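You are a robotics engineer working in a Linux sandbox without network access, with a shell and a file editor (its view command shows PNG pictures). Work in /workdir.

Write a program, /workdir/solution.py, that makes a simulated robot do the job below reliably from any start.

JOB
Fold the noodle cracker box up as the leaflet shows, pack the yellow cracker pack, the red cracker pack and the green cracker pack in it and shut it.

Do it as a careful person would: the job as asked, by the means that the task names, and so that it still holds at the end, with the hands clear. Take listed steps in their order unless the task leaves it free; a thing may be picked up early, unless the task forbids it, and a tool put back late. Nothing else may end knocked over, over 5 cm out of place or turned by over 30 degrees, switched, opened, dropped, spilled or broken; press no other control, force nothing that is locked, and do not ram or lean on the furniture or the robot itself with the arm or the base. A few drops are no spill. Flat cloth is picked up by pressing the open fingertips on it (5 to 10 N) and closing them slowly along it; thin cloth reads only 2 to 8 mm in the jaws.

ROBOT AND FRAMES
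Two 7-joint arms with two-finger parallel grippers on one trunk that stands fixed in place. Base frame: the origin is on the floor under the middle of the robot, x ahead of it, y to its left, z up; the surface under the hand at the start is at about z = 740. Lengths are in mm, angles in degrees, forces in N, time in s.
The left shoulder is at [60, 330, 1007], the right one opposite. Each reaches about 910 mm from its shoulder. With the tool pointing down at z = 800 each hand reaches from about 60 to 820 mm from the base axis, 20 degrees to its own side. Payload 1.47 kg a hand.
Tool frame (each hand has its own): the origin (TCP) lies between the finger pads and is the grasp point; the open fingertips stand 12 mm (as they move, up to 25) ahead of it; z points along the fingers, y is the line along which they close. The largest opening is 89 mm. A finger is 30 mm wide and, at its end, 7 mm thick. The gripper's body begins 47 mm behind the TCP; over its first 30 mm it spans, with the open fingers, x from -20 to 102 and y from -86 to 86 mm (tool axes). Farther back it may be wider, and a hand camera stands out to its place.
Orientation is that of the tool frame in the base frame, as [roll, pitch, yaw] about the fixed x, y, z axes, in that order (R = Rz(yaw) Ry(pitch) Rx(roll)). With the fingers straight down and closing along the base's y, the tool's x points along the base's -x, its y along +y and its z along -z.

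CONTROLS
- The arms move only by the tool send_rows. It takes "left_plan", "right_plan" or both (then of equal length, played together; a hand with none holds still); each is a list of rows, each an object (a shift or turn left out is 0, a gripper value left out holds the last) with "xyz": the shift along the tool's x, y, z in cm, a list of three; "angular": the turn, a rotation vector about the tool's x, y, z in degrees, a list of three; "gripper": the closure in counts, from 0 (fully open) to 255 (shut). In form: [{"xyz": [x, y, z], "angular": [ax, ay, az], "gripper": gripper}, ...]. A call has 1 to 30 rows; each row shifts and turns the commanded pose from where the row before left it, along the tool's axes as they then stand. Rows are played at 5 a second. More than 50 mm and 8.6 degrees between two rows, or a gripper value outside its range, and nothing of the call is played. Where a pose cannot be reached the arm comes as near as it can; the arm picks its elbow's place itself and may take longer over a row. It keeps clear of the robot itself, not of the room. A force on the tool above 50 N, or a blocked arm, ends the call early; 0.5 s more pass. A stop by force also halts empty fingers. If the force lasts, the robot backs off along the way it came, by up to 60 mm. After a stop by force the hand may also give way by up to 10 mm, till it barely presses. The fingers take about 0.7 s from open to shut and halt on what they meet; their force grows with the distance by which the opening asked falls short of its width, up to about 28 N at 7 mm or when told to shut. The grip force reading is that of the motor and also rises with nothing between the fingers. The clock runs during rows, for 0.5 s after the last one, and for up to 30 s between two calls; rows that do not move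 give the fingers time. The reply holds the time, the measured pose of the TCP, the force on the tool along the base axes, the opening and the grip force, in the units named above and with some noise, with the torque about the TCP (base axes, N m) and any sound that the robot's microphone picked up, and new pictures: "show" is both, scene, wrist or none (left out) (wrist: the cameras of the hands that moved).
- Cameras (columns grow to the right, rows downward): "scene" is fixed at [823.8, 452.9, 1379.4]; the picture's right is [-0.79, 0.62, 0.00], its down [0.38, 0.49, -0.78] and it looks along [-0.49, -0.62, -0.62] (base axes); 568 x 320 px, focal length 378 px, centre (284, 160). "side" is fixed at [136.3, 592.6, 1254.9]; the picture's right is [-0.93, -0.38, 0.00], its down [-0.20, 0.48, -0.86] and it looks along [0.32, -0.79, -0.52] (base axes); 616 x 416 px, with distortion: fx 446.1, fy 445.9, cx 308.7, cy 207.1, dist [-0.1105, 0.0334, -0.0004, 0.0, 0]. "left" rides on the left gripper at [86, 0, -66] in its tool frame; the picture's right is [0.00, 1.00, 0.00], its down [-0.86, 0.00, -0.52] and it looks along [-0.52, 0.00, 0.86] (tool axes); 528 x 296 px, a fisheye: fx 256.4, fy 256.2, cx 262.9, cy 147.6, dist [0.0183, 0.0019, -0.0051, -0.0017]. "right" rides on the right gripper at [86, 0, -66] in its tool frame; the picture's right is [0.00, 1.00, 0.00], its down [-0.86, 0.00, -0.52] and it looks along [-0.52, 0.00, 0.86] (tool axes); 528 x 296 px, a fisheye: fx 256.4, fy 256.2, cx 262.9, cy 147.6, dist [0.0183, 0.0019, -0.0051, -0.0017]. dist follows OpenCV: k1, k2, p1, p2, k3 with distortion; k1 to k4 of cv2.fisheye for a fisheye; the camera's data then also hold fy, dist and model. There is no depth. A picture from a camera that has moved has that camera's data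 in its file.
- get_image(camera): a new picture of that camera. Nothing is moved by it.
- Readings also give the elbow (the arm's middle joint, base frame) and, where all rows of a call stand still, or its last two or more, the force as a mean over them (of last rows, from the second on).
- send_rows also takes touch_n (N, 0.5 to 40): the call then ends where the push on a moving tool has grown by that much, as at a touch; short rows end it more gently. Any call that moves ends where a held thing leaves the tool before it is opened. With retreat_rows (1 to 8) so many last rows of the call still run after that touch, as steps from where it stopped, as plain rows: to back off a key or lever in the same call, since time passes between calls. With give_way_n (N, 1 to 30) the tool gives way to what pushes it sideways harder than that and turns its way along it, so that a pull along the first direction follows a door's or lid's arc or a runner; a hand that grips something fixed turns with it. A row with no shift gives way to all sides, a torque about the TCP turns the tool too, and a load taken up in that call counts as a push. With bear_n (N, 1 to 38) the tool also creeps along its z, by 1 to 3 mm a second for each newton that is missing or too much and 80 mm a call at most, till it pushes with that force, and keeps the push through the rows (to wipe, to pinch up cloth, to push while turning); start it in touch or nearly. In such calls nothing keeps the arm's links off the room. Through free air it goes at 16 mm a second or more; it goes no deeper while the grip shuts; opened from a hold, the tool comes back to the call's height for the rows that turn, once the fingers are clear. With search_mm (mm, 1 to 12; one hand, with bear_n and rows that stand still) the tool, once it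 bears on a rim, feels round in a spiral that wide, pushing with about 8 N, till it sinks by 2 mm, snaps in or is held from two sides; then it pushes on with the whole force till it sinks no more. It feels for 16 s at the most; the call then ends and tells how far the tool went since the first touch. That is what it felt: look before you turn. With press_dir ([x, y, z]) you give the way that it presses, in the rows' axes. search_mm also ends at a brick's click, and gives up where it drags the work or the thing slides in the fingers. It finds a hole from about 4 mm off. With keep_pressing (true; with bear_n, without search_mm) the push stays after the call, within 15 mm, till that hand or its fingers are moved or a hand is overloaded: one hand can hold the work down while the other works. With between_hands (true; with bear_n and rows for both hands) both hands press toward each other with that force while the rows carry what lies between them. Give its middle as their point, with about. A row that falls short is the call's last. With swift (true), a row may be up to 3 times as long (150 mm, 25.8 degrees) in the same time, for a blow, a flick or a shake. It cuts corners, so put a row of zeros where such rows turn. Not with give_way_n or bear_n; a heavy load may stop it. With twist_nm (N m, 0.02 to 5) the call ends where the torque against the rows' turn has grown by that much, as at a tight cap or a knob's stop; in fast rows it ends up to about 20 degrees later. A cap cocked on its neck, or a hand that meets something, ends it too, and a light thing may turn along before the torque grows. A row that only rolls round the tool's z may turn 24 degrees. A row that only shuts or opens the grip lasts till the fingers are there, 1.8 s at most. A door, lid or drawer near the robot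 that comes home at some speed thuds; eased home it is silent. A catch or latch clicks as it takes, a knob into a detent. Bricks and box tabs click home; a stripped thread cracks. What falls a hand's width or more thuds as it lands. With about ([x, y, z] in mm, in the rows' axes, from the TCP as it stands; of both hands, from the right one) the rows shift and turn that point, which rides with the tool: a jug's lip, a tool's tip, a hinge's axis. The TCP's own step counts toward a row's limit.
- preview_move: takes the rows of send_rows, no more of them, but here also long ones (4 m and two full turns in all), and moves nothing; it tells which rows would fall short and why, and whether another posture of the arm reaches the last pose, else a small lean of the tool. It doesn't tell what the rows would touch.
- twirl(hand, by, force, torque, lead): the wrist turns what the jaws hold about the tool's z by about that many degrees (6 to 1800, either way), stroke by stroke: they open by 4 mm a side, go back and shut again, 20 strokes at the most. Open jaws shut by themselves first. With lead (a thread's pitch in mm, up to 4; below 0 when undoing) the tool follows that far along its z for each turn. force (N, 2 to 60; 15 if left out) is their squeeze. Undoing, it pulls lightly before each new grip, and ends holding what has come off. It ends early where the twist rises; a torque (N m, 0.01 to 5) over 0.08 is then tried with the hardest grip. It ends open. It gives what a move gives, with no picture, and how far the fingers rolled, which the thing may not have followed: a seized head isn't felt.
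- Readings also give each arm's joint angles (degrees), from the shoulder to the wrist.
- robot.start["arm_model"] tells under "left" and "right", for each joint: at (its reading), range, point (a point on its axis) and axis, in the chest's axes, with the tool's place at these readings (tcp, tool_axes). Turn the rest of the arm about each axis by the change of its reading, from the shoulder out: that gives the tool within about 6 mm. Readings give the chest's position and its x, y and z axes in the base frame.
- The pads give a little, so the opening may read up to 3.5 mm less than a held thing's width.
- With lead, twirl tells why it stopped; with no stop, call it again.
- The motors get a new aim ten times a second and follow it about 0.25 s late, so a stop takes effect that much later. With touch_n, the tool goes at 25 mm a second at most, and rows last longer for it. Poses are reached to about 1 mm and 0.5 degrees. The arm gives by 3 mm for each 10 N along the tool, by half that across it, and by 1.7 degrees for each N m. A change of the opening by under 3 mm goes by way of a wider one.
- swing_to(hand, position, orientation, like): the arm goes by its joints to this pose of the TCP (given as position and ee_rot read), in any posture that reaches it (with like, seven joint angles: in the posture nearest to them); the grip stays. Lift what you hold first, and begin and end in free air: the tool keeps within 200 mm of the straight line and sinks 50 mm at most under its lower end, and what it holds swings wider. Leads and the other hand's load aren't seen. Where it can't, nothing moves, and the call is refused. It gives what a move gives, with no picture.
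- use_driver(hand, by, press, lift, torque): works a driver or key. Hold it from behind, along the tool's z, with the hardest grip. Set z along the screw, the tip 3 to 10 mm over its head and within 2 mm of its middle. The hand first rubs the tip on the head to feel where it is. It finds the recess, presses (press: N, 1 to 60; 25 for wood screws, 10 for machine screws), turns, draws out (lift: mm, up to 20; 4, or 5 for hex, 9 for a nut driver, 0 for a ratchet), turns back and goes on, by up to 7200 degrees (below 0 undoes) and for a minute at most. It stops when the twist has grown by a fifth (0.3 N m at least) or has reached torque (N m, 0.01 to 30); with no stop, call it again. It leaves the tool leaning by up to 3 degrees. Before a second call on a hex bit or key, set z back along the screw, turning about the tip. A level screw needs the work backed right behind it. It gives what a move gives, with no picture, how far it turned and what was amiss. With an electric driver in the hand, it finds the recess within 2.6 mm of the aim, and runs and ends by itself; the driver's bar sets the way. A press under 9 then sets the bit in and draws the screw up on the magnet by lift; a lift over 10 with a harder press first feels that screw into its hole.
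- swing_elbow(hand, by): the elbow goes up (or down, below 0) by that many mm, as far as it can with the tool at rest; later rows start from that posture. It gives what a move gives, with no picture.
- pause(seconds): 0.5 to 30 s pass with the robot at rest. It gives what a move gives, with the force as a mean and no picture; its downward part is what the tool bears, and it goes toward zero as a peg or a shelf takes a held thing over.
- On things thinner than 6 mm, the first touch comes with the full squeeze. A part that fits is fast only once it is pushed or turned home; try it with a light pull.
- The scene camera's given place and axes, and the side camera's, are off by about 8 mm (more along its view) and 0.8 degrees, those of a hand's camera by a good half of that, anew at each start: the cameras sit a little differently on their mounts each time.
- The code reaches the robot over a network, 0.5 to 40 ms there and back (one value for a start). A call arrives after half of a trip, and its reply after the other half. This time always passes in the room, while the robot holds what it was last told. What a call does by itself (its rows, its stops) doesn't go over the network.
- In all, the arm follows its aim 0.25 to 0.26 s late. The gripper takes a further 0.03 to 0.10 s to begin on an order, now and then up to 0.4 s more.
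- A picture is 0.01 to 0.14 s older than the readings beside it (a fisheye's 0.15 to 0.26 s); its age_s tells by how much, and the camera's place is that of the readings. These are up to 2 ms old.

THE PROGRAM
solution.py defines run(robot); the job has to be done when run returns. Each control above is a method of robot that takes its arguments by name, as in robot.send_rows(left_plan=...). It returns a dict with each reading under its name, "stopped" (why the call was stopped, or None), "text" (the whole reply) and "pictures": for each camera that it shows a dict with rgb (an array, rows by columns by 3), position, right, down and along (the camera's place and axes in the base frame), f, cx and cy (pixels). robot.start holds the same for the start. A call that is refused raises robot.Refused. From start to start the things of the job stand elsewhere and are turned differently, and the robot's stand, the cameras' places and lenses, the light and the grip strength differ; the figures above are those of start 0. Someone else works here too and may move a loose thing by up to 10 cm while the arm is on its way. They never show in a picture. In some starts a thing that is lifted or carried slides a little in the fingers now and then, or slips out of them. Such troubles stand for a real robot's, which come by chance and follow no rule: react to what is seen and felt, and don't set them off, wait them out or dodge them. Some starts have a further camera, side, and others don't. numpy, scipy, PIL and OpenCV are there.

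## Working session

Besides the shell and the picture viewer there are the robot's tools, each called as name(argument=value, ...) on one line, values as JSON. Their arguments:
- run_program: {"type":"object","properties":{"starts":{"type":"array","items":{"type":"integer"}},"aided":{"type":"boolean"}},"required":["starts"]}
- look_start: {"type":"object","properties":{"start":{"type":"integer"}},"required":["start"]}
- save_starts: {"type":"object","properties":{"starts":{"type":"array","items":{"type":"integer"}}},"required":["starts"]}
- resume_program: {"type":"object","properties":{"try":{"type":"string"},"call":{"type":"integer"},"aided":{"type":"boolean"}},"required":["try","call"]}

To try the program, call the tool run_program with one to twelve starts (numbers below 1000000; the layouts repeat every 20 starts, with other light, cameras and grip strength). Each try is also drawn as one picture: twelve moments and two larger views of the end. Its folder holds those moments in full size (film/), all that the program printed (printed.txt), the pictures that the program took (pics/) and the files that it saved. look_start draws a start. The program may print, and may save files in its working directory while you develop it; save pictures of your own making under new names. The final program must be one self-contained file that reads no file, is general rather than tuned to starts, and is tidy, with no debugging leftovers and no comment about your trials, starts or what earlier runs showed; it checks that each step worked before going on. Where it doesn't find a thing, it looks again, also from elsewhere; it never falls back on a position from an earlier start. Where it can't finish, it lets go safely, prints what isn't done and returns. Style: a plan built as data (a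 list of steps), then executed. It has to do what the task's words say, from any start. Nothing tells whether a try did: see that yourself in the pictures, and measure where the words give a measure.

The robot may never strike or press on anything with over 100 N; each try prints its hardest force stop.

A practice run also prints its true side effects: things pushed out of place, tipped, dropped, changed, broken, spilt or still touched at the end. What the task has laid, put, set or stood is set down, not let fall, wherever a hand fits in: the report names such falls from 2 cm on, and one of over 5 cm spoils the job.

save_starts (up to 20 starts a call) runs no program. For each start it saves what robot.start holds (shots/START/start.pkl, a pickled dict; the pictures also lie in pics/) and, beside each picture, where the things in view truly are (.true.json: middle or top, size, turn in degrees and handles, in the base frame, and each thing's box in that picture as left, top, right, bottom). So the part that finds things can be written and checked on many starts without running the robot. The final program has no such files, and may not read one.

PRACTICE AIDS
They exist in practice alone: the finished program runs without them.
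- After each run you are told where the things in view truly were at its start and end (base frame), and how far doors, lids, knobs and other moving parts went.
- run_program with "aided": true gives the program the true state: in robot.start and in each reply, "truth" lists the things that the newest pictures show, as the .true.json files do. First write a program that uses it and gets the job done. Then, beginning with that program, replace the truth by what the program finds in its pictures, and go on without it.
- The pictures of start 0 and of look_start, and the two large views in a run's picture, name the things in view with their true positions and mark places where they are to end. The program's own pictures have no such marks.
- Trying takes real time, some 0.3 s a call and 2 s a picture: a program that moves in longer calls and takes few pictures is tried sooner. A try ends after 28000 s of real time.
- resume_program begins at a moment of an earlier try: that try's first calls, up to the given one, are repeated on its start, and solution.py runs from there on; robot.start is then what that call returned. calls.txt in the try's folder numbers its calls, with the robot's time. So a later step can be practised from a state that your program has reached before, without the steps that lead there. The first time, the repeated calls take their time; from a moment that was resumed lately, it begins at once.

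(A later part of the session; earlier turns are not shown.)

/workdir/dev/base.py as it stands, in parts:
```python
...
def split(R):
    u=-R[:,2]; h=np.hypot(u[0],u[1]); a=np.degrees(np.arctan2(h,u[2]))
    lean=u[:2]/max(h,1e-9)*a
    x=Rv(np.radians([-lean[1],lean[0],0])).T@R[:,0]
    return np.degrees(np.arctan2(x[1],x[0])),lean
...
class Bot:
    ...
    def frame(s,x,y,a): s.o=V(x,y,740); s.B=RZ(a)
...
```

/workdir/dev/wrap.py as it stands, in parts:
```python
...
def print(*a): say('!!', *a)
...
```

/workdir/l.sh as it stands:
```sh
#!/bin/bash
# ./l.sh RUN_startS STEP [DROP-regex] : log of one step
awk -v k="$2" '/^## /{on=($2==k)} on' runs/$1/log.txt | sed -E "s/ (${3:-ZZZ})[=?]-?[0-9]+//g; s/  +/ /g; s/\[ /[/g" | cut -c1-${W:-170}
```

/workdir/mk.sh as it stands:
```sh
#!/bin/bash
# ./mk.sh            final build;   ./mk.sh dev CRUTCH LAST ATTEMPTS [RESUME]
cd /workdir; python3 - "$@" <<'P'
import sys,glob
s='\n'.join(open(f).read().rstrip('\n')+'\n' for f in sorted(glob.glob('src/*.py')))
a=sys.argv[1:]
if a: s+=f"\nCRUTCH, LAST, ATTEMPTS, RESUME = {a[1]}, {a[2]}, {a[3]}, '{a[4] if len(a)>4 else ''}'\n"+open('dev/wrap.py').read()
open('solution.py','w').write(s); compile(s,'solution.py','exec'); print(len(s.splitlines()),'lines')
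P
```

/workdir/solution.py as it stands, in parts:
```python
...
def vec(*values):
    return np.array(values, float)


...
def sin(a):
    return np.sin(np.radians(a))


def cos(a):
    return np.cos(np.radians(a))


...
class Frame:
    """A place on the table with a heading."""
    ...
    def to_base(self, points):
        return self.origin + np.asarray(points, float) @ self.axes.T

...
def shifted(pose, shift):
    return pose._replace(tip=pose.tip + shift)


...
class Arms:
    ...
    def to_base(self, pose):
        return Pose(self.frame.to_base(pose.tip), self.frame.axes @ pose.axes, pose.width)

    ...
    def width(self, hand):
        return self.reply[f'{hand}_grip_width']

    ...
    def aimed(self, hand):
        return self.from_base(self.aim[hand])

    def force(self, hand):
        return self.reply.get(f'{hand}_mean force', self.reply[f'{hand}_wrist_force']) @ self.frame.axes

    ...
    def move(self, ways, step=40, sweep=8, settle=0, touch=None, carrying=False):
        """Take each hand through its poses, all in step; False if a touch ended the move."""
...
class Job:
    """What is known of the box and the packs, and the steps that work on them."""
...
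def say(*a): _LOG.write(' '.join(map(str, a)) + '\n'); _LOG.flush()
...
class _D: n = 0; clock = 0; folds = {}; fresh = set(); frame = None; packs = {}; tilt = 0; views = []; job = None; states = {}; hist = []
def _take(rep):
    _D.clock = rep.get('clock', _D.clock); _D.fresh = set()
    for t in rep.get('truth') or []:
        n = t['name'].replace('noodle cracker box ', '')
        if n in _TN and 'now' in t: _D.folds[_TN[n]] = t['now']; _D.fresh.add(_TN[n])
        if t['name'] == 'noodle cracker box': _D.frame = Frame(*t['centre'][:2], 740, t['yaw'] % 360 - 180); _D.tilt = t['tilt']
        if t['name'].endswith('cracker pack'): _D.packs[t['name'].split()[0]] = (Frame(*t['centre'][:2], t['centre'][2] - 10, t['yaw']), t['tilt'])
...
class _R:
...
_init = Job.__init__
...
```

```bash
cd /workdir; cp -r src src_057; for d in runs/057_*; do echo "== $d"; grep '^!!' $d/log.txt | cut -c1-130 | uniq -c; grep -c BAD $d/log.txt; done
```

```text
== runs/057_start113
      1 !! The box is packed and shut.
0
== runs/057_start22
      1 !! Could not pack the red pack: stopped in row 9 (left hand): the held thing left the tool; the commanded pose is now the measured
      1 !! The box is packed and shut.
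0
== runs/057_start28
      1 !! Could not turn in the near front ear: the near front ear jams.
      1 !! The box is packed and shut.
0
== runs/057_start36
      1 !! The box is packed and shut.
0
== runs/057_start39
      1 !! The box is packed and shut.
0
== runs/057_start41
      1 !! The box is packed and shut.
0
== runs/057_start46
      1 !! Could not raise the back wall and the lid: stopped in row 1 (right hand): the arm was blocked (forearm on something outside); t
      1 !! The box is packed and shut.
0
== runs/057_start49
      1 !! Could not pack the green pack: stopped in row 7 (left hand): the held thing left the tool; the commanded pose is now the measur
      1 !! The box is packed and shut.
0
== runs/057_start51
      1 !! The box is packed and shut.
0
== runs/057_start52
      1 !! The box is packed and shut.
0
== runs/057_start54
      2 !! Could not fold the inner wall over the ears and lock its tabs: the tabs are not in their slots.
      1 !! The box is packed and shut.
0
== runs/057_start55
      1 !! The box is packed and shut.
0
```

View /workdir/runs/057_start39/film.png

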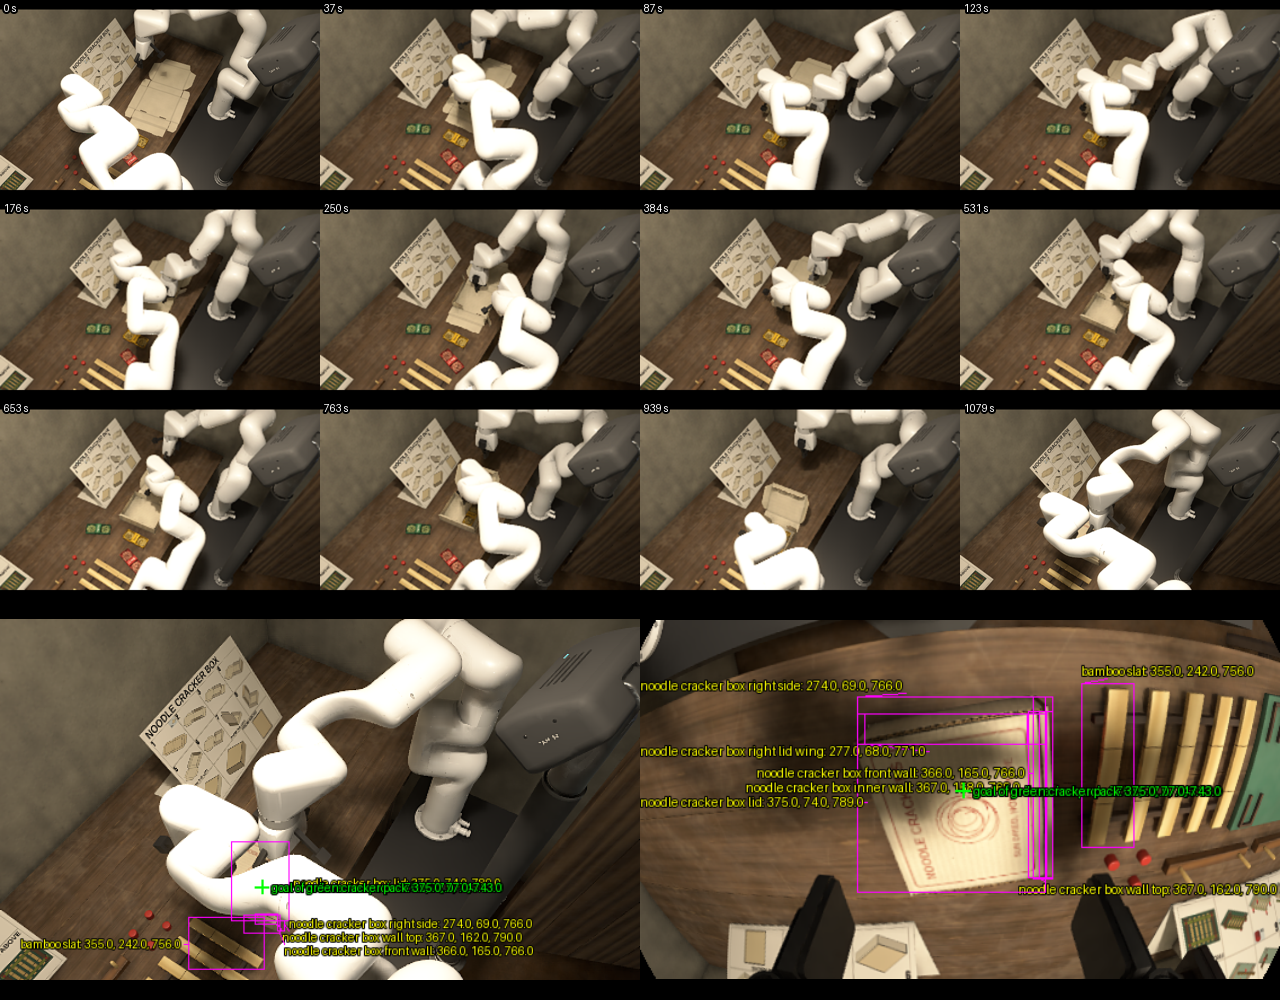

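```bash
cd /workdir; python3 - <<'E'
import re,glob
for d in sorted(glob.glob('runs/057_*')):
    step=None; last={}
    for l in open(d+'/log.txt'):
        if l.startswith('## '): step=l.split()[1]
        m=re.search(r'WT=(-?\d+)',l)
        if m and step: last[step]=m.group(1)
    print(d[9:].ljust(9),' '.join(f'{k}:{v}' for k,v in last.items() if k=='end' or int(k)>=7))
E
W=150 ./l.sh 057_start39 9 'NS|FS|NFE|FFE|NBE|FBE' | tail -42;  W=150 ./l.sh 057_start39 24 'NBE|FBE|NW|FWG|BW'
```

```text
start113  7:1 8:2 9:84 10:82 11:81 12:81 13:80 14:80 15:79 16:78 17:78 18:78 19:78 20:78 21:78 22:76 23:76 24:78 25:78 end:78
start22   7:1 8:2 9:83 10:81 11:80 12:80 13:78 14:78 15:78 16:75 17:75 18:75 19:75 20:75 21:75 22:74 23:74 24:82 25:82 end:82
start28   7:1 8:1 9:83 10:82 11:81 12:80 13:79 14:79 15:79 16:76 17:76 18:76 19:76 20:76 21:76 22:75 23:75 24:80 25:80 end:80
start36   7:1 8:1 9:83 10:82 11:81 12:81 13:79 14:79 15:79 16:77 17:77 18:77 19:77 20:77 21:77 22:75 23:75 24:82 25:82 end:82
start39   7:2 8:1 9:83 10:81 11:81 12:81 13:79 14:79 15:79 16:77 17:77 18:77 19:77 20:77 21:77 22:75 23:75 24:76 25:76 end:76
start41   7:2 8:1 9:82 10:80 11:80 12:79 13:78 14:78 15:78 16:75 17:75 18:75 19:75 20:75 21:75 22:74 23:74 24:81 25:81 end:81
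start46   7:1 8:2 9:84 10:82 11:82 12:81 13:80 14:80 15:79 16:75 17:75 18:75 19:75 20:75 21:75 22:73 23:73 24:84 25:84 end:84
start49   7:1 8:2 9:83 10:81 11:80 12:80 13:79 14:79 15:78 16:76 17:76 18:76 19:76 20:76 21:76 22:75 23:75 24:81 25:81 end:81
start51   7:2 8:1 9:83 10:81 11:81 12:80 13:79 14:79 15:79 16:76 17:76 18:76 19:76 20:76 21:76 22:75 23:75 24:80 25:80 end:80
start52   7:2 8:1 9:82 10:80 11:80 12:80 13:78 14:78 15:78 16:76 17:76 18:76 19:76 20:76 21:76 22:74 23:74 24:79 25:79 end:79
start54   7:1 8:1 9:82 10:80 11:80 12:80 13:78 14:78 15:78 16:76 17:76 18:76 19:76 20:76 21:76 22:74 23:74 24:79 25:79 end:79
start55   7:1 8:1 9:83 10:81 11:80 12:80 13:78 14:78 15:78 16:76 17:76 18:76 19:76 20:76 21:76 22:74 23:74 24:79 25:79 end:79
256 334 roll_inner_:1359 L[39.8 111.4 77.3] F[0.5 0.2 -0.2] w67 box[0.9 1. ]-1 FW=25 WT=1 IW=69
257 336 roll_inner_:1360 L[40.7 110. 20.3] F[-0.6 -0.1 0. ] w67 box[0.9 1. ]-1 FW=25 WT=1 IW=69
258 336 roll_inner_:1360 L[40.6 111. 19.7] F[-0.7 -1. 0.3] w67 box[0.9 1. ]-1 FW=25 WT=1 IW=69
259 340 roll_inner_:1363 L[40.9 72. 61.6] F[0.9 3.7 -2.4] w68 box[0.9 1. ]-1 FW=82 WT=1 IW=69
260 342 roll_inner_:1367 L[40.5 76.2 53. ] F[-1.9 2.3 -0.8] w44 box[0.9 1. ]-1 FW=85 WT=2 IW=71
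261 342 roll_inner_:1367 L[40.1 73.9 52.4] F[0.6 2.6 -0.4] w41 box[0.9 1. ]-1 FW=87 WT=2 IW=76
262 344 roll_inner_:1367 L[39.9 72.7 48. ] F[0.8 1.8 1.1] w37 box[0.9 1. ]-1 FW=88 WT=3 IW=89
263 345 roll_inner_:1367 L[40.5 73.1 42.6] F[0.1 1.9 2.5] w34 box[0.9 1. ]-1 FW=89 WT=5 IW=104
264 346 roll_inner_:1367 L[40.5 75. 32.3] F[0.8 0.7 2.6] w32 box[0.9 1. ]-1 FW=87 WT=7 IW=123
265 347 roll_inner_:1367 L[40.7 75.4 27.6] F[0.3 1.5 4. ] w28 box[0.9 1. ]-1 FW=89 WT=8 IW=132
266 349 roll_inner_:1367 L[40.9 77.4 23.6] F[1.4 -1.3 0.3] w23 box[0.9 1. ]-1 FW=90 WT=9 IW=140 STOP row 2 (left hand): the held thing left the tool; 
267 349 roll_inner_:1367 L[40.8 77.4 23.7] F[1.6 -0.7 2.2] w23 box[0.9 1. ]-1 FW=90 WT=9 IW=140
268 351 roll_inner_:1367 L[40.6 78.4 22.5] F[-0.7 -1.5 6. ] w21 box[0.9 1. ]-1 FW=91 WT=13 IW=139
269 351 roll_inner_:1367 L[40.8 79. 22.1] F[1.1 -4.6 6.4] w20 box[0.9 1. ]-1 FW=91 WT=16 IW=139
270 353 roll_inner_:1369 L[40.6 80.8 20.9] F[-0.5 -1.5 9.1] w16 box[0.9 1. ]-1 FW=91 WT=30 IW=134
271 356 roll_inner_:1371 L[40.7 84.3 17.3] F[-2.4 3.6 13.1] w10 box[0.9 1. ]-1 FW=91 WT=53 IW=124
272 356 press_tabs_:1379 R[10.3 -56.2 23. ] F[0.3 0.5 -0.5] w0 box[1.7 -0.2]-1 FW=91 WT=57 IW=122
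273 357 press_tabs_:1379 R[10.8 -56.2 23.4] F[-0.1 0.2 -0.1] w0 box[1.7 -0.2]-1 FW=91 WT=58 IW=122
274 358 press_tabs_:1380 R[12.8 -57.4 93.2] F[-0.4 0.4 -0.1] w0 box[1.7 -0.2]-1 FW=91 WT=58 IW=121
275 360 press_tabs_:1384 R[-56.6 -101.2 101.5] F[0.6 0. -0.1] w0 box[1.7 -0.2]-1 FW=91 WT=59 IW=121
276 363 press_tabs_:1384 R[-71.3 -94.1 101.3] F[0.9 -0.3 0.3] w0 box[1.7 -0.2]-1 FW=91 WT=59 IW=121
277 365 press_tabs_:1384 R[-83.2 -90.2 101.7] F[0.7 0.4 -0.4] w0 box[1.7 -0.2]-1 FW=91 WT=59 IW=121
278 366 press_tabs_:1385 R[-69.9 86.8 68.5] F[-0.3 0.7 0. ] w0 box[1.7 -0.2]-1 FW=91 WT=59 IW=120
279 367 press_tabs_:1385 R[-69.7 86.5 68.6] F[0. 0.1 0.1] w0 box[1.6 -1.2]-1 FW=91 WT=59 IW=120
280 368 press_tabs_:1385 R[-66.1 84.8 62.9] F[0.4 0.4 0.9] w0 box[1.6 -1.2]-1 FW=90 WT=59 IW=120
281 369 press_tabs_:1386 R[-66.7 86.1 54.7] F[0.4 -0.4 0. ] w0 box[1.6 -1.2]-1 FW=90 WT=59 IW=120
282 371 press_tabs_:1396 L[41.7 82.4 13.2] F[-0.5 0.8 6.6] w9 R[-66. 85.8 53.5] F[-2.2 1.1 8. ] w0 box[1.6 -1.2]-1 FW=90 WT=60 IW=120
283 372 press_tabs_:1396 L[41.6 82.6 9.7] F[0.5 0.3 5.4] w9 R[-65.8 86.1 53.1] F[-4.9 -2.4 16.3] w0 box[1.6 -1.2]-1 FW=90 WT=61 IW=119
284 373 press_tabs_:1396 L[41.4 82.6 6.8] F[1.3 0.2 5.6] w9 R[-66. 85.6 52.7] F[-2.6 -1.1 17.2] w0 box[1.7 -0.2]-1 FW=90 WT=64 IW=116
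285 374 press_tabs_:1396 L[41.2 82.7 4.8] F[1.7 0.7 5.7] w9 R[-65.7 85.4 51.4] F[-2.2 -1.8 20.8] w0 box[1.7 -0.2]-1 FW=90 WT=80 IW=101
286 376 press_tabs_:1396 L[40.9 82.8 3.1] F[2.2 1.1 6.5] w9 R[-65.7 85.8 51.2] F[-8.8 -3. 34.5] w0 box[1.7 -0.2]-1 FW=90 WT=80 IW=100 BW=-1 HEARD clic
287 377 press_tabs_:1400 L[40.7 81.3 2.9] F[1.6 -0.3 5.2] w13 R[-65.7 86.2 51.2] F[-4.8 -3.2 34. ] w0 box[1.7 -0.2]-1/1 FW=90 WT=81 IW=98 BW=-1
288 378 press_tabs_:1400 L[40.8 81.4 2.9] F[1.8 -1.3 5.4] w13 R[-65.6 86.2 51. ] F[-8.3 -3.5 37.8] w0 box[1.7 -0.2]-1/1 FW=90 WT=83 IW=98 BW=-1
289 379 press_tabs_:1400 L[40.8 81.5 2.9] F[1.2 -0.6 4.7] w13 R[-65.6 86.4 50.8] F[-9.1 -2.8 41. ] w0 box[1.7 -0.2]-1/1 FW=90 WT=84 IW=96 BW=-1
290 381 press_tabs_:1401 L[41. 81.6 2.9] F[1.8 -0.8 5. ] w13 R[-65.3 86.7 50.8] F[-8.5 -3.2 40.8] w0 box[2.7 -0.3]-1/1 FW=90 WT=85 IW=96 BW=-1
291 384 press_tabs_:1402 R[-79.8 -110.2 98.3] F[-0.6 0.9 -0.5] w0 box[2.7 -0.3]-1 FW=89 WT=83 IW=96
293 387 withdraw:1083 L[41.2 82.1 2.2] F[1.1 -0. 5.7] w28 box[2.6 -1.3]-1 FW=89 WT=83 IW=96
294 388 withdraw:1086 L[36.9 83. 93.7] F[-0.3 -0.2 -0.3] w28 box[2.6 -1.3]-1 FW=89 WT=83 IW=96
295 389 withdraw:1086 L[37.2 82.8 93.6] F[-0.1 -0. -0.1] w28 box[2.6 -1.3]-1 FW=89 WT=83 IW=96
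296 389 find_box:1024 L[39.1 81.6 100.3] F[0.5 -0.3 -0.4] w28 box[2.6 -1.3]-1 FW=89 WT=83 IW=96
297 390 find_box:1024 L[18.8 151.9 126.2] F[0.3 -0.1 -0.4] w61 box[2.6 -1.3]-1 FW=89 WT=83 IW=96
 V28 l share 0.98 n179 0.5s err[0.6 -1.2]0.6 FW*88(89)
## 24 press the front wall firm call 757 t 1024 frame [374.2 79.9 740. ] 5.6 box[-0.3 -0.9]-1 WT=75 LID=90 FL=98
758 1026 withdraw:1086 R[-90.5 9.6 240.8] F[1.2 -0.1 0.7] w88 box[-0.3 -0.9]-1 WT=75 LID=90 FL=98
759 1027 withdraw:1086 L[101.4 134.6 240.6] F[0.4 -0.2 0.3] w0 box[-0.3 -0.9]-1 WT=75 LID=90 FL=98
760 1030 clear_hands:1113 L[0.3 129.1 239.3] F[0.2 0.6 0. ] w0 R[-20.1 -220.9 239.2] F[-0.2 0. -0.5] w0 box[-0.3 -0.9]-1 WT=75 LID=90 FL=98
762 1034 clear_hands:1113 L[-0.6 129.4 238.8] F[-0.4 -0.3 0. ] w0 R[-20. -220.9 239.5] F[0. 0.1 0.1] w0 box[-0.3 -0.9]-1 WT=75 LID=90 FL=98
764 1037 clear_hands:1113 L[-0.7 129.3 239. ] F[0.5 -0.9 0.2] w0 R[-20.6 -221.5 241.2] F[0.1 0.7 -0.1] w0 box[-0.3 -0.9]-1 WT=75 LID=90 FL=98
767 1042 clear_hands:1113 L[-0.8 129.6 238.8] F[0.5 -0.4 0.9] w0 R[-20.3 -221.3 240.4] F[-0.3 0. 0.6] w0 box[-0.3 -0.9]-1 WT=75 LID=90 FL=98
768 1042 clear_hands:1113 L[-0.6 129. 238.7] F[0. 0.4 0.5] w0 R[-20.5 -221.3 240.3] F[-0.1 0.7 -0.1] w0 box[-0.3 -0.9]-1 WT=75 LID=90 FL=98
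769 1045 firm_front_:1655 L[0.5 85.5 56. ] F[0.1 1. -0.1] w0 box[-0.3 -0.9]-1 WT=75 LID=90 FL=98
770 1046 firm_front_:1655 L[-0.4 85.8 57. ] F[0.3 0.5 0.8] w0 box[-0.3 -0.9]-1 WT=75 LID=90 FL=98
771 1048 keep_pressi:787 L[0.1 84.1 50.4] F[-6.3 3.6 38.2] w0 box[-0.3 -0.9]-1 WT=77 LID=90 FL=98
772 1057 firm_front_:1657 L[0.5 83.9 50.4] F[-6.4 3.8 38.7] w0 R[-21.1 -221.4 240.4] F[-0. -0.1 -0. ] w0 box[0.7 -1. ]-1 WT=77 LID=90 FL=98
773 1057 withdraw:1085 L[-6.4 86.8 61.7] F[-0.1 -0.3 0.2] w0 box[0.7 -1. ]-1 WT=76 LID=90 FL=98
774 1058 withdraw:1085 L[-6.5 86.5 62.7] F[0.2 -0.1 0.2] w0 box[0.7 -1. ]-1 WT=76 LID=90 FL=98
775 1060 withdraw:1086 L[-5.2 87.3 241.1] F[-0.4 -0.1 0.1] w0 box[0.7 -1. ]-1 WT=76 LID=90 FL=98
```

```bash
cd /workdir; grep -h HEARD runs/057_*/log.txt | sed -E 's/^ *[0-9]+ +[0-9]+ ([a-z_]+):.*HEARD/\1/' | sort | uniq -c; W=230 ./l.sh 057_start46 16 'NBE|FBE|NW|FWG|FL|WT' | head -42
```

```text
     12 press_tabs_ click, click
## 16 raise the back wall and the lid call 478 t 648 frame [400.9 -54.4 740. ] 4.0 box[-1.9 0.5]0
479 649 withdraw:1085 L[-0.6 -184.1 14. ] F[0.1 0.8 -0.2] w0 box[-1.9 0.5]0
480 650 withdraw:1085 L[-0.5 -184.1 14.3] F[0.4 -0.2 0. ] w0 box[-1.9 0.5]0
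481 651 withdraw:1086 L[-0. -183.3 99.7] F[-0.1 -0.4 -1. ] w0 box[-1.9 0.5]0
482 655 clear_hands:1113 L[0.9 129.3 150.8] F[0.1 0.5 -0.1] w0 R[-19.6 -220.3 149.2] F[0.7 1.2 0. ] w0 box[-1.9 0.5]0
483 656 clear_hands:1113 L[0.8 129.3 150.6] F[1. -0.2 1. ] w0 R[-19.7 -220.8 150. ] F[-0.7 0.3 -0.5] w0 box[-1.9 0.5]0
484 657 find_box:1024 L[81.9 110.1 134.8] F[0.2 0.1 0.2] w30 box[-1.9 0.5]0
 V48 l share 0.96 n206 0.3s err[-0.8 1.1]0.3
486 659 pinch_front:1140 L[51.9 82.9 61.5] F[-0.2 -0.3 -0.3] w30 box[0.8 -1.1]-0
487 660 pinch_front:1140 L[52.1 83.1 62.4] F[-0.4 -0.2 -0.4] w30 box[0.8 -1.1]-0
488 662 lower:1104 L[52.4 83.9 17.9] F[-0.5 0.1 0.6] w30 box[0.8 -1.1]-0
489 664 pinch_front:1142 L[51.8 83.7 17.7] F[0. 0.1 0.1] w10 box[0.8 -0.1]-0
490 666 find_box:1024 R[-48.8 -210.2 142.4] F[0.5 -0.5 0.5] w24 box[0.8 -0.1]-0
491 668 find_box:1024 R[-78.6 -198.7 135.1] F[1. -0.1 0.4] w49 box[0.8 -0.1]-0
492 670 find_box:1024 R[-105.3 -188.8 128.6] F[0.3 0.8 -0.6] w70 box[0.8 -0.1]-0
 V49 r share 0.99 n99 0.2s err[1.2 -0.1]0.1
494 672 raise_back_:1449 R[-105.2 -210.2 71. ] F[-0.8 0.1 -0.4] w70 box[-1.2 0.1]-0
496 674 raise_back_:1449 R[-104.3 -210.7 72.4] F[-0.4 -0.2 -0.6] w70 box[-1.2 0.1]-0
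498 676 raise_back_:1449 R[-105.2 -210.7 18.3] F[-0.1 -0.5 0.4] w70 box[-1.2 0.1]-0
500 678 raise_back_:1451 R[-105.3 -210.5 18.5] F[-0.1 -0. 0.1] w70 box[-1.2 0.1]-0
501 678 raise_back_:1451 R[-104.7 -209.8 17.4] F[-0.1 -0.4 -0.1] w70 box[-1.2 0.1]-0
502 681 raise_back_:1452 R[-95.8 -208.4 17.8] F[0.7 2.7 1.2] w3 box[-1.3 -1.9]1
503 684 raise_back_:1457 R[-96.6 -208.2 17.6] F[-0.9 -0.4 -0.7] w3 box[-2.3 -1.8]1 STOP row 1 (right hand): the arm was blocked (forearm on somethi
!! Could not raise the back wall and the lid: stopped in row 1 (right hand): the arm was blocked (forearm on something outside); the commanded pose is now the measured one.
504 685 withdraw:1083 R[-96.8 -208.3 17.4] F[-1.4 -0.8 -0.4] w28 box[-1.4 -2.9]1 BW=1
505 687 withdraw:1086 R[-97.1 -209. 240.4] F[0.3 -0.9 -0.5] w28 box[-2.3 -1.8]-0 rq[34 -49 -42 148 6 76]
507 689 withdraw:1083 L[47.9 81.7 18.2] F[-0.2 -0.1 -0.2] w28 box[-2.3 -1.8]-0
508 691 withdraw:1086 L[48.8 84. 239.5] F[-0.6 -0.2 -0.3] w28 box[-2.3 -1.8]-0
509 694 clear_hands:1113 L[0.7 128.9 240.8] F[-0.1 -0.1 0.1] w0 R[-20.1 -219.6 238.3] F[-0.8 0.1 -1. ] w0 box[-2.3 -1.8]-0
510 696 clear_hands:1113 L[-0.3 128.1 240.9] F[-0.9 -0.3 -0.1] w0 R[-19.9 -219.7 239.4] F[-0.5 0.4 -0.1] w0 box[-2.3 -1.8]-0
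511 698 clear_hands:1113 L[0. 128.3 240.8] F[-0.5 -0.1 0.3] w0 R[-20. -219.5 239.3] F[-0.6 -1.5 -0.1] w0 box[-2.3 -1.8]-0
512 700 find_box:1024 L[30.2 79.9 189.5] F[0.4 0.1 0.1] w60 box[-2.3 -1.8]-0
 V50 l share 0.96 n263 1.4s err[-0. 0.9]0.4 BW-0 LID*0(0)
514 702 withdraw:1086 L[32.9 80.6 239.9] F[0.9 0. 0. ] w60 box[0. -0.9]-0
515 703 clear_hands:1113 L[-0.4 130. 240.5] F[0.4 -0.2 0.5] w0 R[-20.4 -220.3 239.7] F[-0.1 -0.2 0.8] w0 box[0. -0.9]-0
516 705 find_box:1024 L[82.6 111.2 135.2] F[0.1 0.8 0.1] w30 box[0. -0.9]-0
 V51 l share 0.95 n201 0.3s err[-1. 1.3]0.4 BW-1 LID0(0)
518 707 pinch_front:1140 L[52.1 81.9 61.7] F[-0.4 -0.3 -0.5] w30 box[1. -1.4]-0
519 707 pinch_front:1140 L[52.4 82.9 62. ] F[1.3 0.3 -0.4] w30 box[1. -1.4]-0
520 709 lower:1104 L[52.6 83.9 26.5] F[0.8 -0.7 -1.4] w30 box[1. -1.4]-0
521 711 pinch_front:1142 L[52.6 83.9 26.4] F[0. -0. 0.1] w10 box[1.1 0.6]1
522 713 find_box:1024 R[-51.3 -208.9 239.3] F[-0.6 0. -0.8] w27 box[0.1 0.7]-0
```

```bash
cd /workdir; W=150 ./l.sh 057_start54 9 'NFE|FFE|NBE|FBE|BW' | sed -E 's/ F\[[^]]*\] w0 box/ box/' | awk 'NR>4' | cut -d' ' -f1,3- | head -100
```

```text
260 square_side:1350 L[-92.9 37.2 91.8] F[0.7 0.6 -0.7] w60 box[-0.3 0. ]-0 NS=89 FS=92 FW=23 WT=1 IW=69
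261 square_side:1351 L[-70.9 40.4 36.3] F[-3.7 0.8 0.9] w61 box[-0.3 0. ]-0 NS=92 FS=92 FW=23 WT=1 IW=69
262 square_side:1352 L[-88.4 40.9 89.3] F[-0.3 0.3 0.3] w60 box[-0.3 0. ]-0 NS=92 FS=92 FW=23 WT=1 IW=69
263 roll_inner_:1359 L[-88.2 40.6 99. ] F[0.2 0.1 -0.5] w60 box[-0.3 0. ]-0 NS=92 FS=92 FW=23 WT=1 IW=69
264 roll_inner_:1359 L[8.9 95.4 101.7] F[0.2 -0.6 0.1] w68 box[-0.3 0. ]-0 NS=92 FS=92 FW=23 WT=1 IW=69
265 roll_inner_:1359 L[41. 114.4 78.1] F[-0.1 -0.4 -0.7] w68 box[-0.3 0. ]-0 NS=92 FS=92 FW=23 WT=1 IW=69
266 roll_inner_:1360 L[39.6 111.2 17.5] F[-0.3 -0.2 0.2] w68 box[-0.1 1. ]-0 NS=92 FS=92 FW=23 WT=1 IW=69
267 roll_inner_:1360 L[40.7 112. 18.7] F[0.3 -0.1 0. ] w68 box[-0.1 1. ]-0 NS=92 FS=92 FW=23 WT=1 IW=69
268 roll_inner_:1363 L[39.3 72.1 64.1] F[-0.4 3.6 -0.8] w69 box[-0.3 0. ]-0/1 NS=92 FS=92 FW=78 WT=1 IW=69
269 roll_inner_:1367 L[39.8 75.6 54.9] F[0.7 2.5 -2.4] w47 box[-0.1 1. ]-0 NS=92 FS=92 FW=84 WT=1 IW=70
270 roll_inner_:1367 L[38.7 74.3 52. ] F[-0.4 2.2 -1.3] w41 box[-0.1 1. ]-0 NS=92 FS=92 FW=86 WT=2 IW=78 lq[-21 36 66 138 41 -5]
271 roll_inner_:1367 L[39. 72.8 49.5] F[-1.7 2.9 -0.6] w37 box[-0.1 1. ]-0 NS=92 FS=92 FW=88 WT=2 IW=88
272 roll_inner_:1367 L[40.1 73.6 42.8] F[0.1 0.2 1.3] w33 box[-0.1 1. ]-0 NS=92 FS=92 FW=88 WT=4 IW=105
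273 roll_inner_:1367 L[41.2 73.6 34.3] F[-0.3 0.5 2.9] w32 box[-0.1 1. ]-0 NS=92 FS=92 FW=88 WT=6 IW=121
274 roll_inner_:1367 L[40.5 74.8 27.3] F[0.2 -0.1 2.5] w30 box[-0.1 1. ]-0 NS=92 FS=92 FW=88 WT=6 IW=132
275 roll_inner_:1367 L[40.5 77.5 24.9] F[-1. 2.9 6. ] w22 box[-0.1 1. ]-0 NS=92 FS=92 FW=90 WT=8 IW=141
276 roll_inner_:1367 L[40.4 78.1 23.8] F[-0.3 -0.6 8.2] w20 box[-0.1 1. ]-0 NS=92 FS=92 FW=91 WT=12 IW=140
277 roll_inner_:1367 L[40.6 78.8 23.4] F[-0.8 -1.4 9.2] w19 box[-0.1 1. ]-0 NS=92 FS=92 FW=91 WT=17 IW=138
278 roll_inner_:1369 L[40.6 80.3 22.2] F[-0.8 -1.6 9.4] w16 box[-0.1 1. ]-0 NS=92 FS=92 FW=91 WT=29 IW=134
279 roll_inner_:1371 L[40.6 83. 18.9] F[-3.7 6.1 17.9] w10 box[0.9 0.9]-0 NS=92 FS=92 FW=91 WT=50 IW=126
280 press_tabs_:1379 R[8.9 -56.9 23.5] box[0.7 -0.1]-0 NS=92 FS=92 FW=91 WT=55 IW=124
281 press_tabs_:1379 R[9.4 -56.9 23.8] box[0.7 -0.1]-0 NS=92 FS=92 FW=91 WT=57 IW=122
282 press_tabs_:1380 R[6.2 -57.8 95.3] box[0.7 -0.1]-0 NS=92 FS=92 FW=91 WT=58 IW=121
283 press_tabs_:1380 R[6.1 -57.8 95.1] box[0.7 -0.1]-0 NS=92 FS=92 FW=91 WT=58 IW=121
284 press_tabs_:1384 R[-51.5 -101.7 100. ] box[0.6 -1.1]-0 NS=92 FS=92 FW=91 WT=59 IW=121
285 press_tabs_:1384 R[-65. -95.4 99.9] box[0.6 -1.1]-0 NS=92 FS=92 FW=91 WT=59 IW=120
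286 press_tabs_:1384 R[-78.1 -88.7 100. ] box[0.6 -1.1]-0 NS=92 FS=92 FW=91 WT=59 IW=120
288 press_tabs_:1385 R[-66. 86.3 62.5] box[0.6 -1.1]-0 NS=92 FS=92 FW=90 WT=59 IW=120
289 press_tabs_:1385 R[-65.5 85.4 63.8] box[0.6 -1.1]-0 NS=92 FS=92 FW=90 WT=59 IW=120
290 press_tabs_:1386 R[-64.6 85.1 57.6] box[0.6 -1.1]-0 NS=92 FS=92 FW=90 WT=59 IW=120
291 press_tabs_:1396 L[41.5 81.8 12. ] F[0.7 0.1 6.9] w10 R[-64.4 84.1 54.8] box[0.6 -1.1]-0 NS=92 FS=92 FW=91 WT=58 IW=120
292 press_tabs_:1396 L[41.1 82.1 8.3] F[-0.2 2.6 6. ] w10 R[-64.2 84.2 53.7] box[0.6 -1.1]-0 NS=92 FS=92 FW=90 WT=59 IW=120
293 press_tabs_:1396 L[40.7 82.4 7.2] F[-0.9 0.8 5.9] w9 R[-64.2 84.1 53.5] box[0.6 -1.1]-0 NS=92 FS=92 FW=90 WT=60 IW=119
294 press_tabs_:1396 L[41.1 82.1 5.6] F[-0.7 1. 6.3] w9 R[-64.4 84.1 53.3] box[0.6 -1.1]-0 NS=92 FS=92 FW=90 WT=60 IW=119
295 press_tabs_:1396 L[41.2 82.2 4.1] F[-0.9 -0.8 6.7] w9 R[-64.3 84. 52.7] box[0.6 -1.1]-0 NS=92 FS=92 FW=90 WT=66 IW=114
296 press_tabs_:1396 L[41.2 81.9 2.7] F[0.1 3. 10.4] w9 R[-64.3 84.1 52.4] box[0.6 -1.1]-0 NS=92 FS=92 FW=90 WT=68 IW=112
297 press_tabs_:1396 L[41.2 81.9 2.6] F[-0.8 3.6 11. ] w9 R[-64.3 84.5 52.2] box[0.6 -1.1]-0 NS=92 FS=92 FW=90 WT=70 IW=110
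298 press_tabs_:1396 L[41.2 81.9 2.6] F[0.3 2. 10.7] w9 R[-64.2 84.6 52.2] box[0.6 -1.1]-0 NS=92 FS=92 FW=90 WT=70 IW=110
299 press_tabs_:1396 L[41.2 81.9 2.6] F[-0.3 2.5 11.8] w9 R[-64.2 84.6 52.1] box[0.6 -1.1]-0 NS=92 FS=92 FW=90 WT=70 IW=110
300 press_tabs_:1396 L[41.3 82. 2.6] F[-1.6 1.4 9.7] w9 R[-64.2 84.6 52. ] box[0.6 -1.1]-0 NS=92 FS=92 FW=90 WT=70 IW=110
301 press_tabs_:1396 L[41.4 82. 2.6] F[-0.6 1.7 10.3] w9 R[-64.1 84.7 52. ] box[0.6 -1.1]-0 NS=92 FS=92 FW=90 WT=71 IW=109
302 press_tabs_:1396 L[41.3 82. 2.6] F[0.4 3. 10.9] w10 R[-64.1 84.8 52. ] box[0.6 -1.1]-0 NS=92 FS=92 FW=90 WT=71 IW=109
303 press_tabs_:1396 L[41.3 82. 2.6] F[0.5 3. 11. ] w10 R[-64.1 84.8 52. ] box[0.6 -1.1]-0 NS=92 FS=92 FW=90 WT=71 IW=109
304 press_tabs_:1400 L[41. 80.3 2.9] F[0.9 -0. 8.9] w13 R[-64. 85. 51.9] box[0.6 -1.1]-0 NS=92 FS=92 FW=90 WT=72 IW=107
305 press_tabs_:1400 L[41. 80.4 2.8] F[1.8 -1.1 7.9] w13 R[-64. 84.7 51.9] box[0.6 -1.1]-0 NS=92 FS=92 FW=90 WT=72 IW=107
306 press_tabs_:1400 L[41.1 80.4 2.8] F[-0.2 -0.5 9.4] w13 R[-64.1 84.6 51.9] box[0.6 -1.1]-0 NS=92 FS=92 FW=90 WT=72 IW=107
307 press_tabs_:1401 L[41.1 80.5 2.8] F[1. 0. 8.7] w13 R[-64. 84.7 51.9] box[0.6 -1.1]-0 NS=92 FS=92 FW=90 WT=72 IW=107
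308 press_tabs_:1402 R[-81.1 -111.1 100.9] box[0.6 -1.1]-0 NS=92 FS=92 FW=90 WT=64 IW=111
310 lock_front_:1416 L[40.1 81.1 0.7] F[-0.1 -1.2 5.4] w71 box[0.4 -2.1]-0 NS=92 FS=92 FW=85 WT=46 IW=96
311 withdraw:1086 L[39.7 85.7 93.9] F[-0. -0.8 0.2] w70 box[0.2 3. ]1 NS=92 FS=92 FW=52 WT=40 IW=81
312 withdraw:1086 L[39.9 85.4 93.9] F[0.1 -0.1 -0.3] w70 box[0.2 3. ]1 NS=92 FS=92 FW=52 WT=40 IW=81
313 find_box:1024 L[40. 85.2 99.3] F[-0.4 -0.7 -0.3] w70 box[0.2 3. ]1 NS=92 FS=92 FW=52 WT=40 IW=81
314 find_box:1024 L[19.1 148.2 122.4] F[-0.2 -0.8 -0.7] w60 box[0.2 3. ]1 NS=92 FS=92 FW=52 WT=40 IW=81
315 find_box:1024 L[19. 148.3 122.4] F[-0.5 0.2 0.4] w60 box[0.2 3. ]1 NS=92 FS=92 FW=52 WT=40 IW=81
 l share 0.88 n158 1.9s err[-0. -4.1]0.0 FW*46(52)
317 find_box:1024 L[19.9 150.8 175.8] F[-0.1 0.2 0.7] w60 box[0. 4.1]-0 NS=92 FS?92 FW=52 WT=40 IW=81
 l share 0.93 n195 2.1s err[0.6 -1.5]-0.0 FW*50(52)
319 find_box:1024 L[20.4 149.9 226.7] F[-0.1 0. -0.1] w60 box[-0.6 1.5]0 NS=92 FS=92 FW=52 WT=40 IW=81
 l share 0.90 n215 2.2s err[-0.4 0.4]-0.1 FW*52(52)
!! not fold the inner wall over the ears and lock its tabs: the tabs are not in their slots.
321 clear_hands:1113 L[1.4 128.7 150.3] F[0.8 -0. 0.7] w0 R[-19.6 -220.3 151.2] box[0.4 -0.4]0 NS?92 FS?92 FW=52 WT=40 IW=81
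322 clear_hands:1113 L[1.2 129.2 149.4] F[0. 0.3 -0.4] w0 R[-19.3 -220.9 150.4] box[0.4 -0.4]0 NS?92 FS?92 FW=52 WT=40 IW=81
323 clear_hands:1113 L[0.8 129. 149.5] F[0.2 0.3 0.2] w0 R[-19.2 -221.1 151.2] box[0.4 -0.4]0 NS?92 FS?92 FW=52 WT=40 IW=81
324 find_box:1024 L[31.8 82.5 190.2] F[-0.6 -0.3 0.4] w60 box[0.4 -0.4]0 NS?92 FS=92 FW=52 WT=40 IW=81
325 find_box:1024 L[31.6 82.7 190.4] F[0.1 -0. 0. ] w60 box[0.4 -0.4]0 NS?92 FS=92 FW=52 WT=40 IW=81
 l share 0.93 n259 0.3s err[-0.4 1.5]-0.1
327 clear_hands:1113 L[-1.8 127.7 151.4] F[0.6 0. 0.5] w0 R[-19.3 -219.7 149.9] box[0.4 -1.5]0 NS?92 FS?92 FW=52 WT=40 IW=81
328 clear_hands:1114 L[-1.5 127.5 151.4] F[0.1 0.1 -0.1] w0 R[-19.3 -219.8 149.9] box[0.4 -1.5]0 NS?92 FS?92 FW=52 WT=40 IW=81
329 hold_down:1121 L[19.7 151.6 122.9] F[-0.9 0.1 0.5] w60 box[0.4 -1.5]0 NS?92 FS=92 FW=52 WT=40 IW=81
330 hold_down:1124 R[14. -56.9 63.5] box[0.4 -1.5]0 NS=92 FS=92 FW=52 WT=40 IW=81
331 lower:1104 R[14.5 -58.4 11.8] box[0.4 -1.5]0 NS=92 FS=92 FW=52 WT=40 IW=81
332 hold_down:1126 R[14.3 -58.5 11.8] box[0.4 -1.5]0 NS=92 FS=92 FW=52 WT=40 IW=81
333 hold_down:1126 R[15.1 -58. 10.8] box[0.4 -1.5]0 NS=92 FS=92 FW=52 WT=40 IW=81
334 keep_pressi:787 R[15.7 -58.2 5.1] box[1.6 -0.6]0 NS=92 FS=92 FW=52 WT=40 IW=81
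335 find_box:1024 L[20.8 148.8 125.8] F[-0.5 -0.5 0.1] w60 box[1.6 -0.6]0 NS=92 FS=92 FW=52 WT=40 IW=81
 l share 0.87 n158 0.6s err[-0.5 -1.1]-0.1 FS89(92) FW*52(52) NS89(92)
337 roll_inner_:1359 L[43. 98.9 80. ] F[-0.1 0.5 0.3] w70 box[0.5 1.1]0 NS=92 FS=92 FW=52 WT=40 IW=81
338 roll_inner_:1359 L[42.1 99.2 79.4] F[-0. -0.2 -0.4] w70 box[0.5 1.1]0 NS=92 FS=92 FW=52 WT=40 IW=81
339 roll_inner_:1360 L[39.7 93.4 36.4] F[0.1 -0. 0.6] w70 box[0.5 1.1]0 NS=92 FS=92 FW=52 WT=40 IW=81
340 roll_inner_:1360 L[39. 95.5 38. ] F[-0.1 0.6 -0.5] w70 box[0.5 1.1]0 NS=92 FS=92 FW=52 WT=40 IW=81
341 roll_inner_:1363 L[38.8 71.4 62.6] F[-0.3 2.9 -0.4] w71 box[0.3 0.2]0 NS=92 FS=92 FW=81 WT=40 IW=81
342 roll_inner_:1367 L[38.9 75.8 53.7] F[1.1 1.7 0.1] w47 box[0.3 0.2]0 NS=92 FS=92 FW=84 WT=40 IW=81
343 roll_inner_:1367 L[37.6 74.4 51.7] F[-1. 1.6 -1.8] w41 box[0.3 0.2]0 NS=92 FS=92 FW=86 WT=40 IW=81 lq[-22 36 67 139 43 -5]
344 roll_inner_:1367 L[38.5 73.5 48.7] F[-0.8 3.7 0.3] w38 box[0.3 0.2]0 NS=92 FS=92 FW=86 WT=40 IW=81
345 roll_inner_:1367 L[38.2 73.3 42. ] F[0.5 2.4 1.1] w35 box[0.3 0.2]0 NS=92 FS=92 FW=87 WT=40 IW=81
346 roll_inner_:1367 L[38. 74.4 32.6] F[0.1 1.2 1.2] w31 box[0.3 0.2]0 NS=92 FS=92 FW=87 WT=44 IW=88
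347 roll_inner_:1367 L[38. 75.3 26.3] F[-0.8 1.3 2.3] w27 box[0.3 0.2]0 NS=92 FS=92 FW=89 WT=48 IW=97
348 roll_inner_:1367 L[37.5 78.4 21.2] F[0.3 0.5 2.3] w22 box[0.3 0.2]0 NS=92 FS=92 FW=88 WT=51 IW=106
349 roll_inner_:1367 L[38. 80. 18.2] F[-0.6 -0.8 1.8] w18 box[0.3 0.2]0 NS=92 FS=92 FW=89 WT=52 IW=113
350 roll_inner_:1367 L[37.9 81.8 17.3] F[0.4 -2.5 -1.1] w14 box[0.3 0.2]0 NS=92 FS=92 FW=90 WT=53 IW=119
351 roll_inner_:1369 L[38.2 83.8 16.2] F[-0.3 1.1 2.5] w9 box[0.3 0.2]0 NS=92 FS=92 FW=91 WT=58 IW=121
352 roll_inner_:1371 L[38.3 83.8 16. ] F[-2.9 5.9 10.7] w9 box[0.3 0.2]0 NS=92 FS=92 FW=90 WT=59 IW=120
353 press_tabs_:1379 R[9.6 -56.4 23.6] box[2. -2.1]0 NS=92 FS=92 FW=90 WT=60 IW=120
354 press_tabs_:1379 R[10. -56.3 24.1] box[2. -2.1]0 NS=92 FS=92 FW=90 WT=60 IW=120
355 press_tabs_:1380 R[10.5 -56.7 95.5] box[2. -2.1]0 NS=92 FS=92 FW=90 WT=60 IW=120
356 press_tabs_:1384 R[-53. -103.2 99.1] box[2. -2.1]0 NS=92 FS=92 FW=90 WT=60 IW=120
357 press_tabs_:1384 R[-66.2 -95.7 99.2] box[2. -2.1]0 NS=92 FS=92 FW=90 WT=60 IW=119
358 press_tabs_:1384 R[-80. -89.3 100.2] box[2. -2.1]0 NS=92 FS=92 FW=90 WT=60 IW=119
359 press_tabs_:1385 R[-66.6 86. 63.3] box[2. -2.1]0 NS=92 FS=92 FW=90 WT=60 IW=119
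360 press_tabs_:1385 R[-65.9 83.6 64.6] box[2. -2.1]0 NS=92 FS=92 FW=90 WT=60 IW=119
```

```bash
cd /workdir; python3 - <<'E'
import re,glob
for d in sorted(glob.glob('runs/057_*'))+['runs/056_start51']:
    rows=[]
    for l in open(d+'/log.txt'):
        m=re.search(r'press_tabs_:\d+ +L\[(.*?)\] F\[(.*?)\] w(\d+) R\[(.*?)\] F\[(.*?)\] w0 box\[(.*?)\].*FW.(\d+) WT.(\d+) IW.(\d+)',l)
        if m:
            L,FL,R,FR,B=[[float(x) for x in m.group(i).split()] for i in (1,2,4,5,6)]
            if int(m.group(3))<=10: rows.append(f"[Ly{L[1]-B[1]:.0f} fy{FL[1]:.0f} Ry{R[1]-B[1]:.0f} f{FR[1]:.0f},{FR[2]:.0f} WT{m.group(8)}{'*' if 'click' in l else ''}]")
        elif rows and 'press_tabs' not in l:
            print(d[5:].ljust(12),''.join(rows[2:8])); rows=[]
E
```

```text
057_start113 [Ly83 fy1 Ry84 f-1,13 WT60][Ly83 fy1 Ry84 f-2,23 WT69][Ly83 fy0 Ry84 f-2,29 WT70][Ly83 fy1 Ry84 f-2,34 WT71][Ly83 fy1 Ry84 f-4,38 WT82*]
057_start22  [Ly84 fy1 Ry86 f-0,16 WT61][Ly83 fy1 Ry86 f-0,21 WT66][Ly84 fy2 Ry86 f-1,27 WT69][Ly84 fy3 Ry86 f-1,34 WT72][Ly84 fy1 Ry86 f-3,36 WT83*]
057_start28  [Ly82 fy1 Ry84 f-1,17 WT64][Ly83 fy1 Ry85 f-4,23 WT69][Ly83 fy2 Ry85 f-2,28 WT70][Ly83 fy3 Ry85 f-4,36 WT72][Ly83 fy2 Ry85 f-4,41 WT81*]
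057_start36  [Ly83 fy2 Ry83 f-2,22 WT69][Ly83 fy5 Ry83 f-3,27 WT70][Ly83 fy6 Ry83 f-5,39 WT71][Ly83 fy7 Ry83 f-5,36 WT83*]
057_start39  [Ly83 fy0 Ry86 f-1,17 WT64][Ly83 fy1 Ry86 f-2,21 WT80][Ly83 fy1 Ry86 f-3,34 WT80*]
057_start41  [Ly83 fy2 Ry85 f-1,15 WT61][Ly83 fy0 Ry85 f-1,19 WT71][Ly83 fy-0 Ry85 f-2,25 WT81*]
057_start46  [Ly83 fy1 Ry86 f-2,13 WT60][Ly83 fy1 Ry86 f-1,16 WT61][Ly84 fy1 Ry86 f-2,24 WT69][Ly84 fy2 Ry86 f-3,30 WT71][Ly83 fy3 Ry86 f-4,34 WT80*]
057_start49  [Ly84 fy1 Ry84 f-1,14 WT61][Ly84 fy2 Ry84 f-1,20 WT68][Ly84 fy2 Ry84 f-2,25 WT70][Ly84 fy4 Ry84 f-5,35 WT71][Ly84 fy3 Ry84 f-4,37 WT72][Ly84 fy3 Ry84 f-4,36 WT72]
057_start51  [Ly83 fy2 Ry86 f-1,12 WT60][Ly83 fy-0 Ry86 f-2,19 WT65][Ly84 fy1 Ry86 f-2,26 WT81*]
057_start52  [Ly84 fy1 Ry86 f-2,13 WT61][Ly84 fy2 Ry85 f-1,19 WT73][Ly84 fy2 Ry86 f-2,23 WT80*]
057_start54  [Ly84 fy1 Ry85 f1,10 WT60][Ly83 fy1 Ry85 f-1,15 WT60][Ly83 fy-1 Ry85 f-1,19 WT66][Ly83 fy3 Ry85 f-2,25 WT68][Ly83 fy4 Ry86 f-3,36 WT70][Ly83 fy2 Ry86 f-3,34 WT70]
057_start54  [Ly83 fy-1 Ry83 f2,10 WT65][Ly83 fy-0 Ry83 f-0,16 WT68][Ly84 fy0 Ry83 f-2,27 WT69][Ly83 fy1 Ry83 f-2,32 WT70][Ly84 fy0 Ry83 f-2,35 WT71][Ly83 fy0 Ry83 f-3,36 WT71]
057_start54  [Ly83 fy0 Ry85 f-1,11 WT65][Ly84 fy0 Ry84 f1,13 WT67][Ly83 fy0 Ry84 f-0,22 WT69][Ly83 fy2 Ry84 f-1,27 WT70][Ly83 fy-0 Ry85 f-3,33 WT82*]
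057_start55  [Ly83 fy1 Ry85 f-1,15 WT61][Ly84 fy2 Ry85 f-4,24 WT69][Ly84 fy3 Ry85 f-3,29 WT70][Ly84 fy2 Ry85 f-2,33 WT78][Ly84 fy4 Ry85 f-5,40 WT82*]
056_start51  [Ly83 fy1 Ry83 f-1,12 WT60][Ly83 fy0 Ry82 f-2,18 WT65][Ly83 fy1 Ry83 f-2,22 WT68][Ly83 fy3 Ry83 f-3,33 WT69][Ly83 fy4 Ry83 f-4,35 WT70][Ly83 fy3 Ry83 f-3,38 WT70]
056_start51  [Ly84 fy3 Ry87 f-2,13 WT67][Ly84 fy2 Ry87 f-1,19 WT68][Ly84 fy3 Ry87 f-2,23 WT69][Ly84 fy1 Ry87 f-4,34 WT70][Ly84 fy2 Ry87 f-3,36 WT71][Ly84 fy0 Ry87 f-4,36 WT82*]
```

```bash
cd /workdir; sed -n '286,293p' runs/057_start54/calls.txt | cut -c1-200; cat > mkx.sh <<'E'
#!/bin/bash
# ./mkx.sh dev/xN.py : experiment = src + wrapper + file
cd /workdir; ./mk.sh dev 0 99 4 >/dev/null; cat dev/xbase.py "$1" >> solution.py; python3 -m py_compile solution.py
E
chmod +x mkx.sh; cat > dev/xbase.py <<'E'

def begin(robot):
    j = Job.__new__(Job); _init(j, _R(robot)); _D.job = j; _take(robot.start)
    j.arms.frame = Frame(*_D.frame.origin, _D.frame.heading)
    return j, j.arms
def tab():
    f = _D.folds; a, b, c = f['front wall'], f['wall top'], f['inner wall']
    return f"FW{a} WT{b} IW{c} tabY {86.5 + 48.3 * cos(a) + 7.1 * cos(a + b) + 49.3 * cos(a + b + c):.2f} z {1.5 + 48.3 * sin(a) + 7.1 * sin(a + b) + 49.3 * sin(a + b + c):.2f} ears {f['near front ear']} {f['far front ear']}"
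E
cat > dev/x1.py <<'E'
def run(robot):
    j, arms = begin(robot)
    arms.aim['left'] = arms.aim['left']._replace(width=0); arms.asked['left'] = 0
    guide, thumb = arms.aimed('left'), arms.aimed('right'); thumb = thumb._replace(width=0); arms.aim['right'] = arms.to_base(thumb)
    depth = 0
    def press(width, force):
        nonlocal depth
        depth += np.clip((force - np.linalg.norm(arms.force('right'))) / 5, -1.5, 3)
        arms.move({'left': [shifted(guide, -Z * min(0.8 * depth, 8))._replace(width=width)],
                   'right': [shifted(thumb, vec(-0.2, -0.3, -1) * depth)]}, step=2, settle=1)
        say('   X', width, force, f"{np.linalg.norm(arms.force('right')):.0f} w{arms.width('left')} g{arms.reply['left_grip_force']}", tab(), arms.reply.get('heard') or '')
    say('   X', tab())
    for w, f in [(7.5, 27)] * 5 + [(11, 27), (15, 27), (11, 27), (7.5, 27), (0, 27), (7.5, 27), (13, 27), (7.5, 32), (13, 32), (9, 32), (13, 36), (9, 36), (13, 40)]:
        press(w, f)
E
./mkx.sh dev/x1.py
```

```text
286 374.1 s send_rows
287 375.0 s swing_elbow
288 376.9 s send_rows
289 377.6 s send_rows
290 378.8 s send_rows
291 380.3 s send_rows
292 381.4 s send_rows
293 382.5 s send_rows
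```

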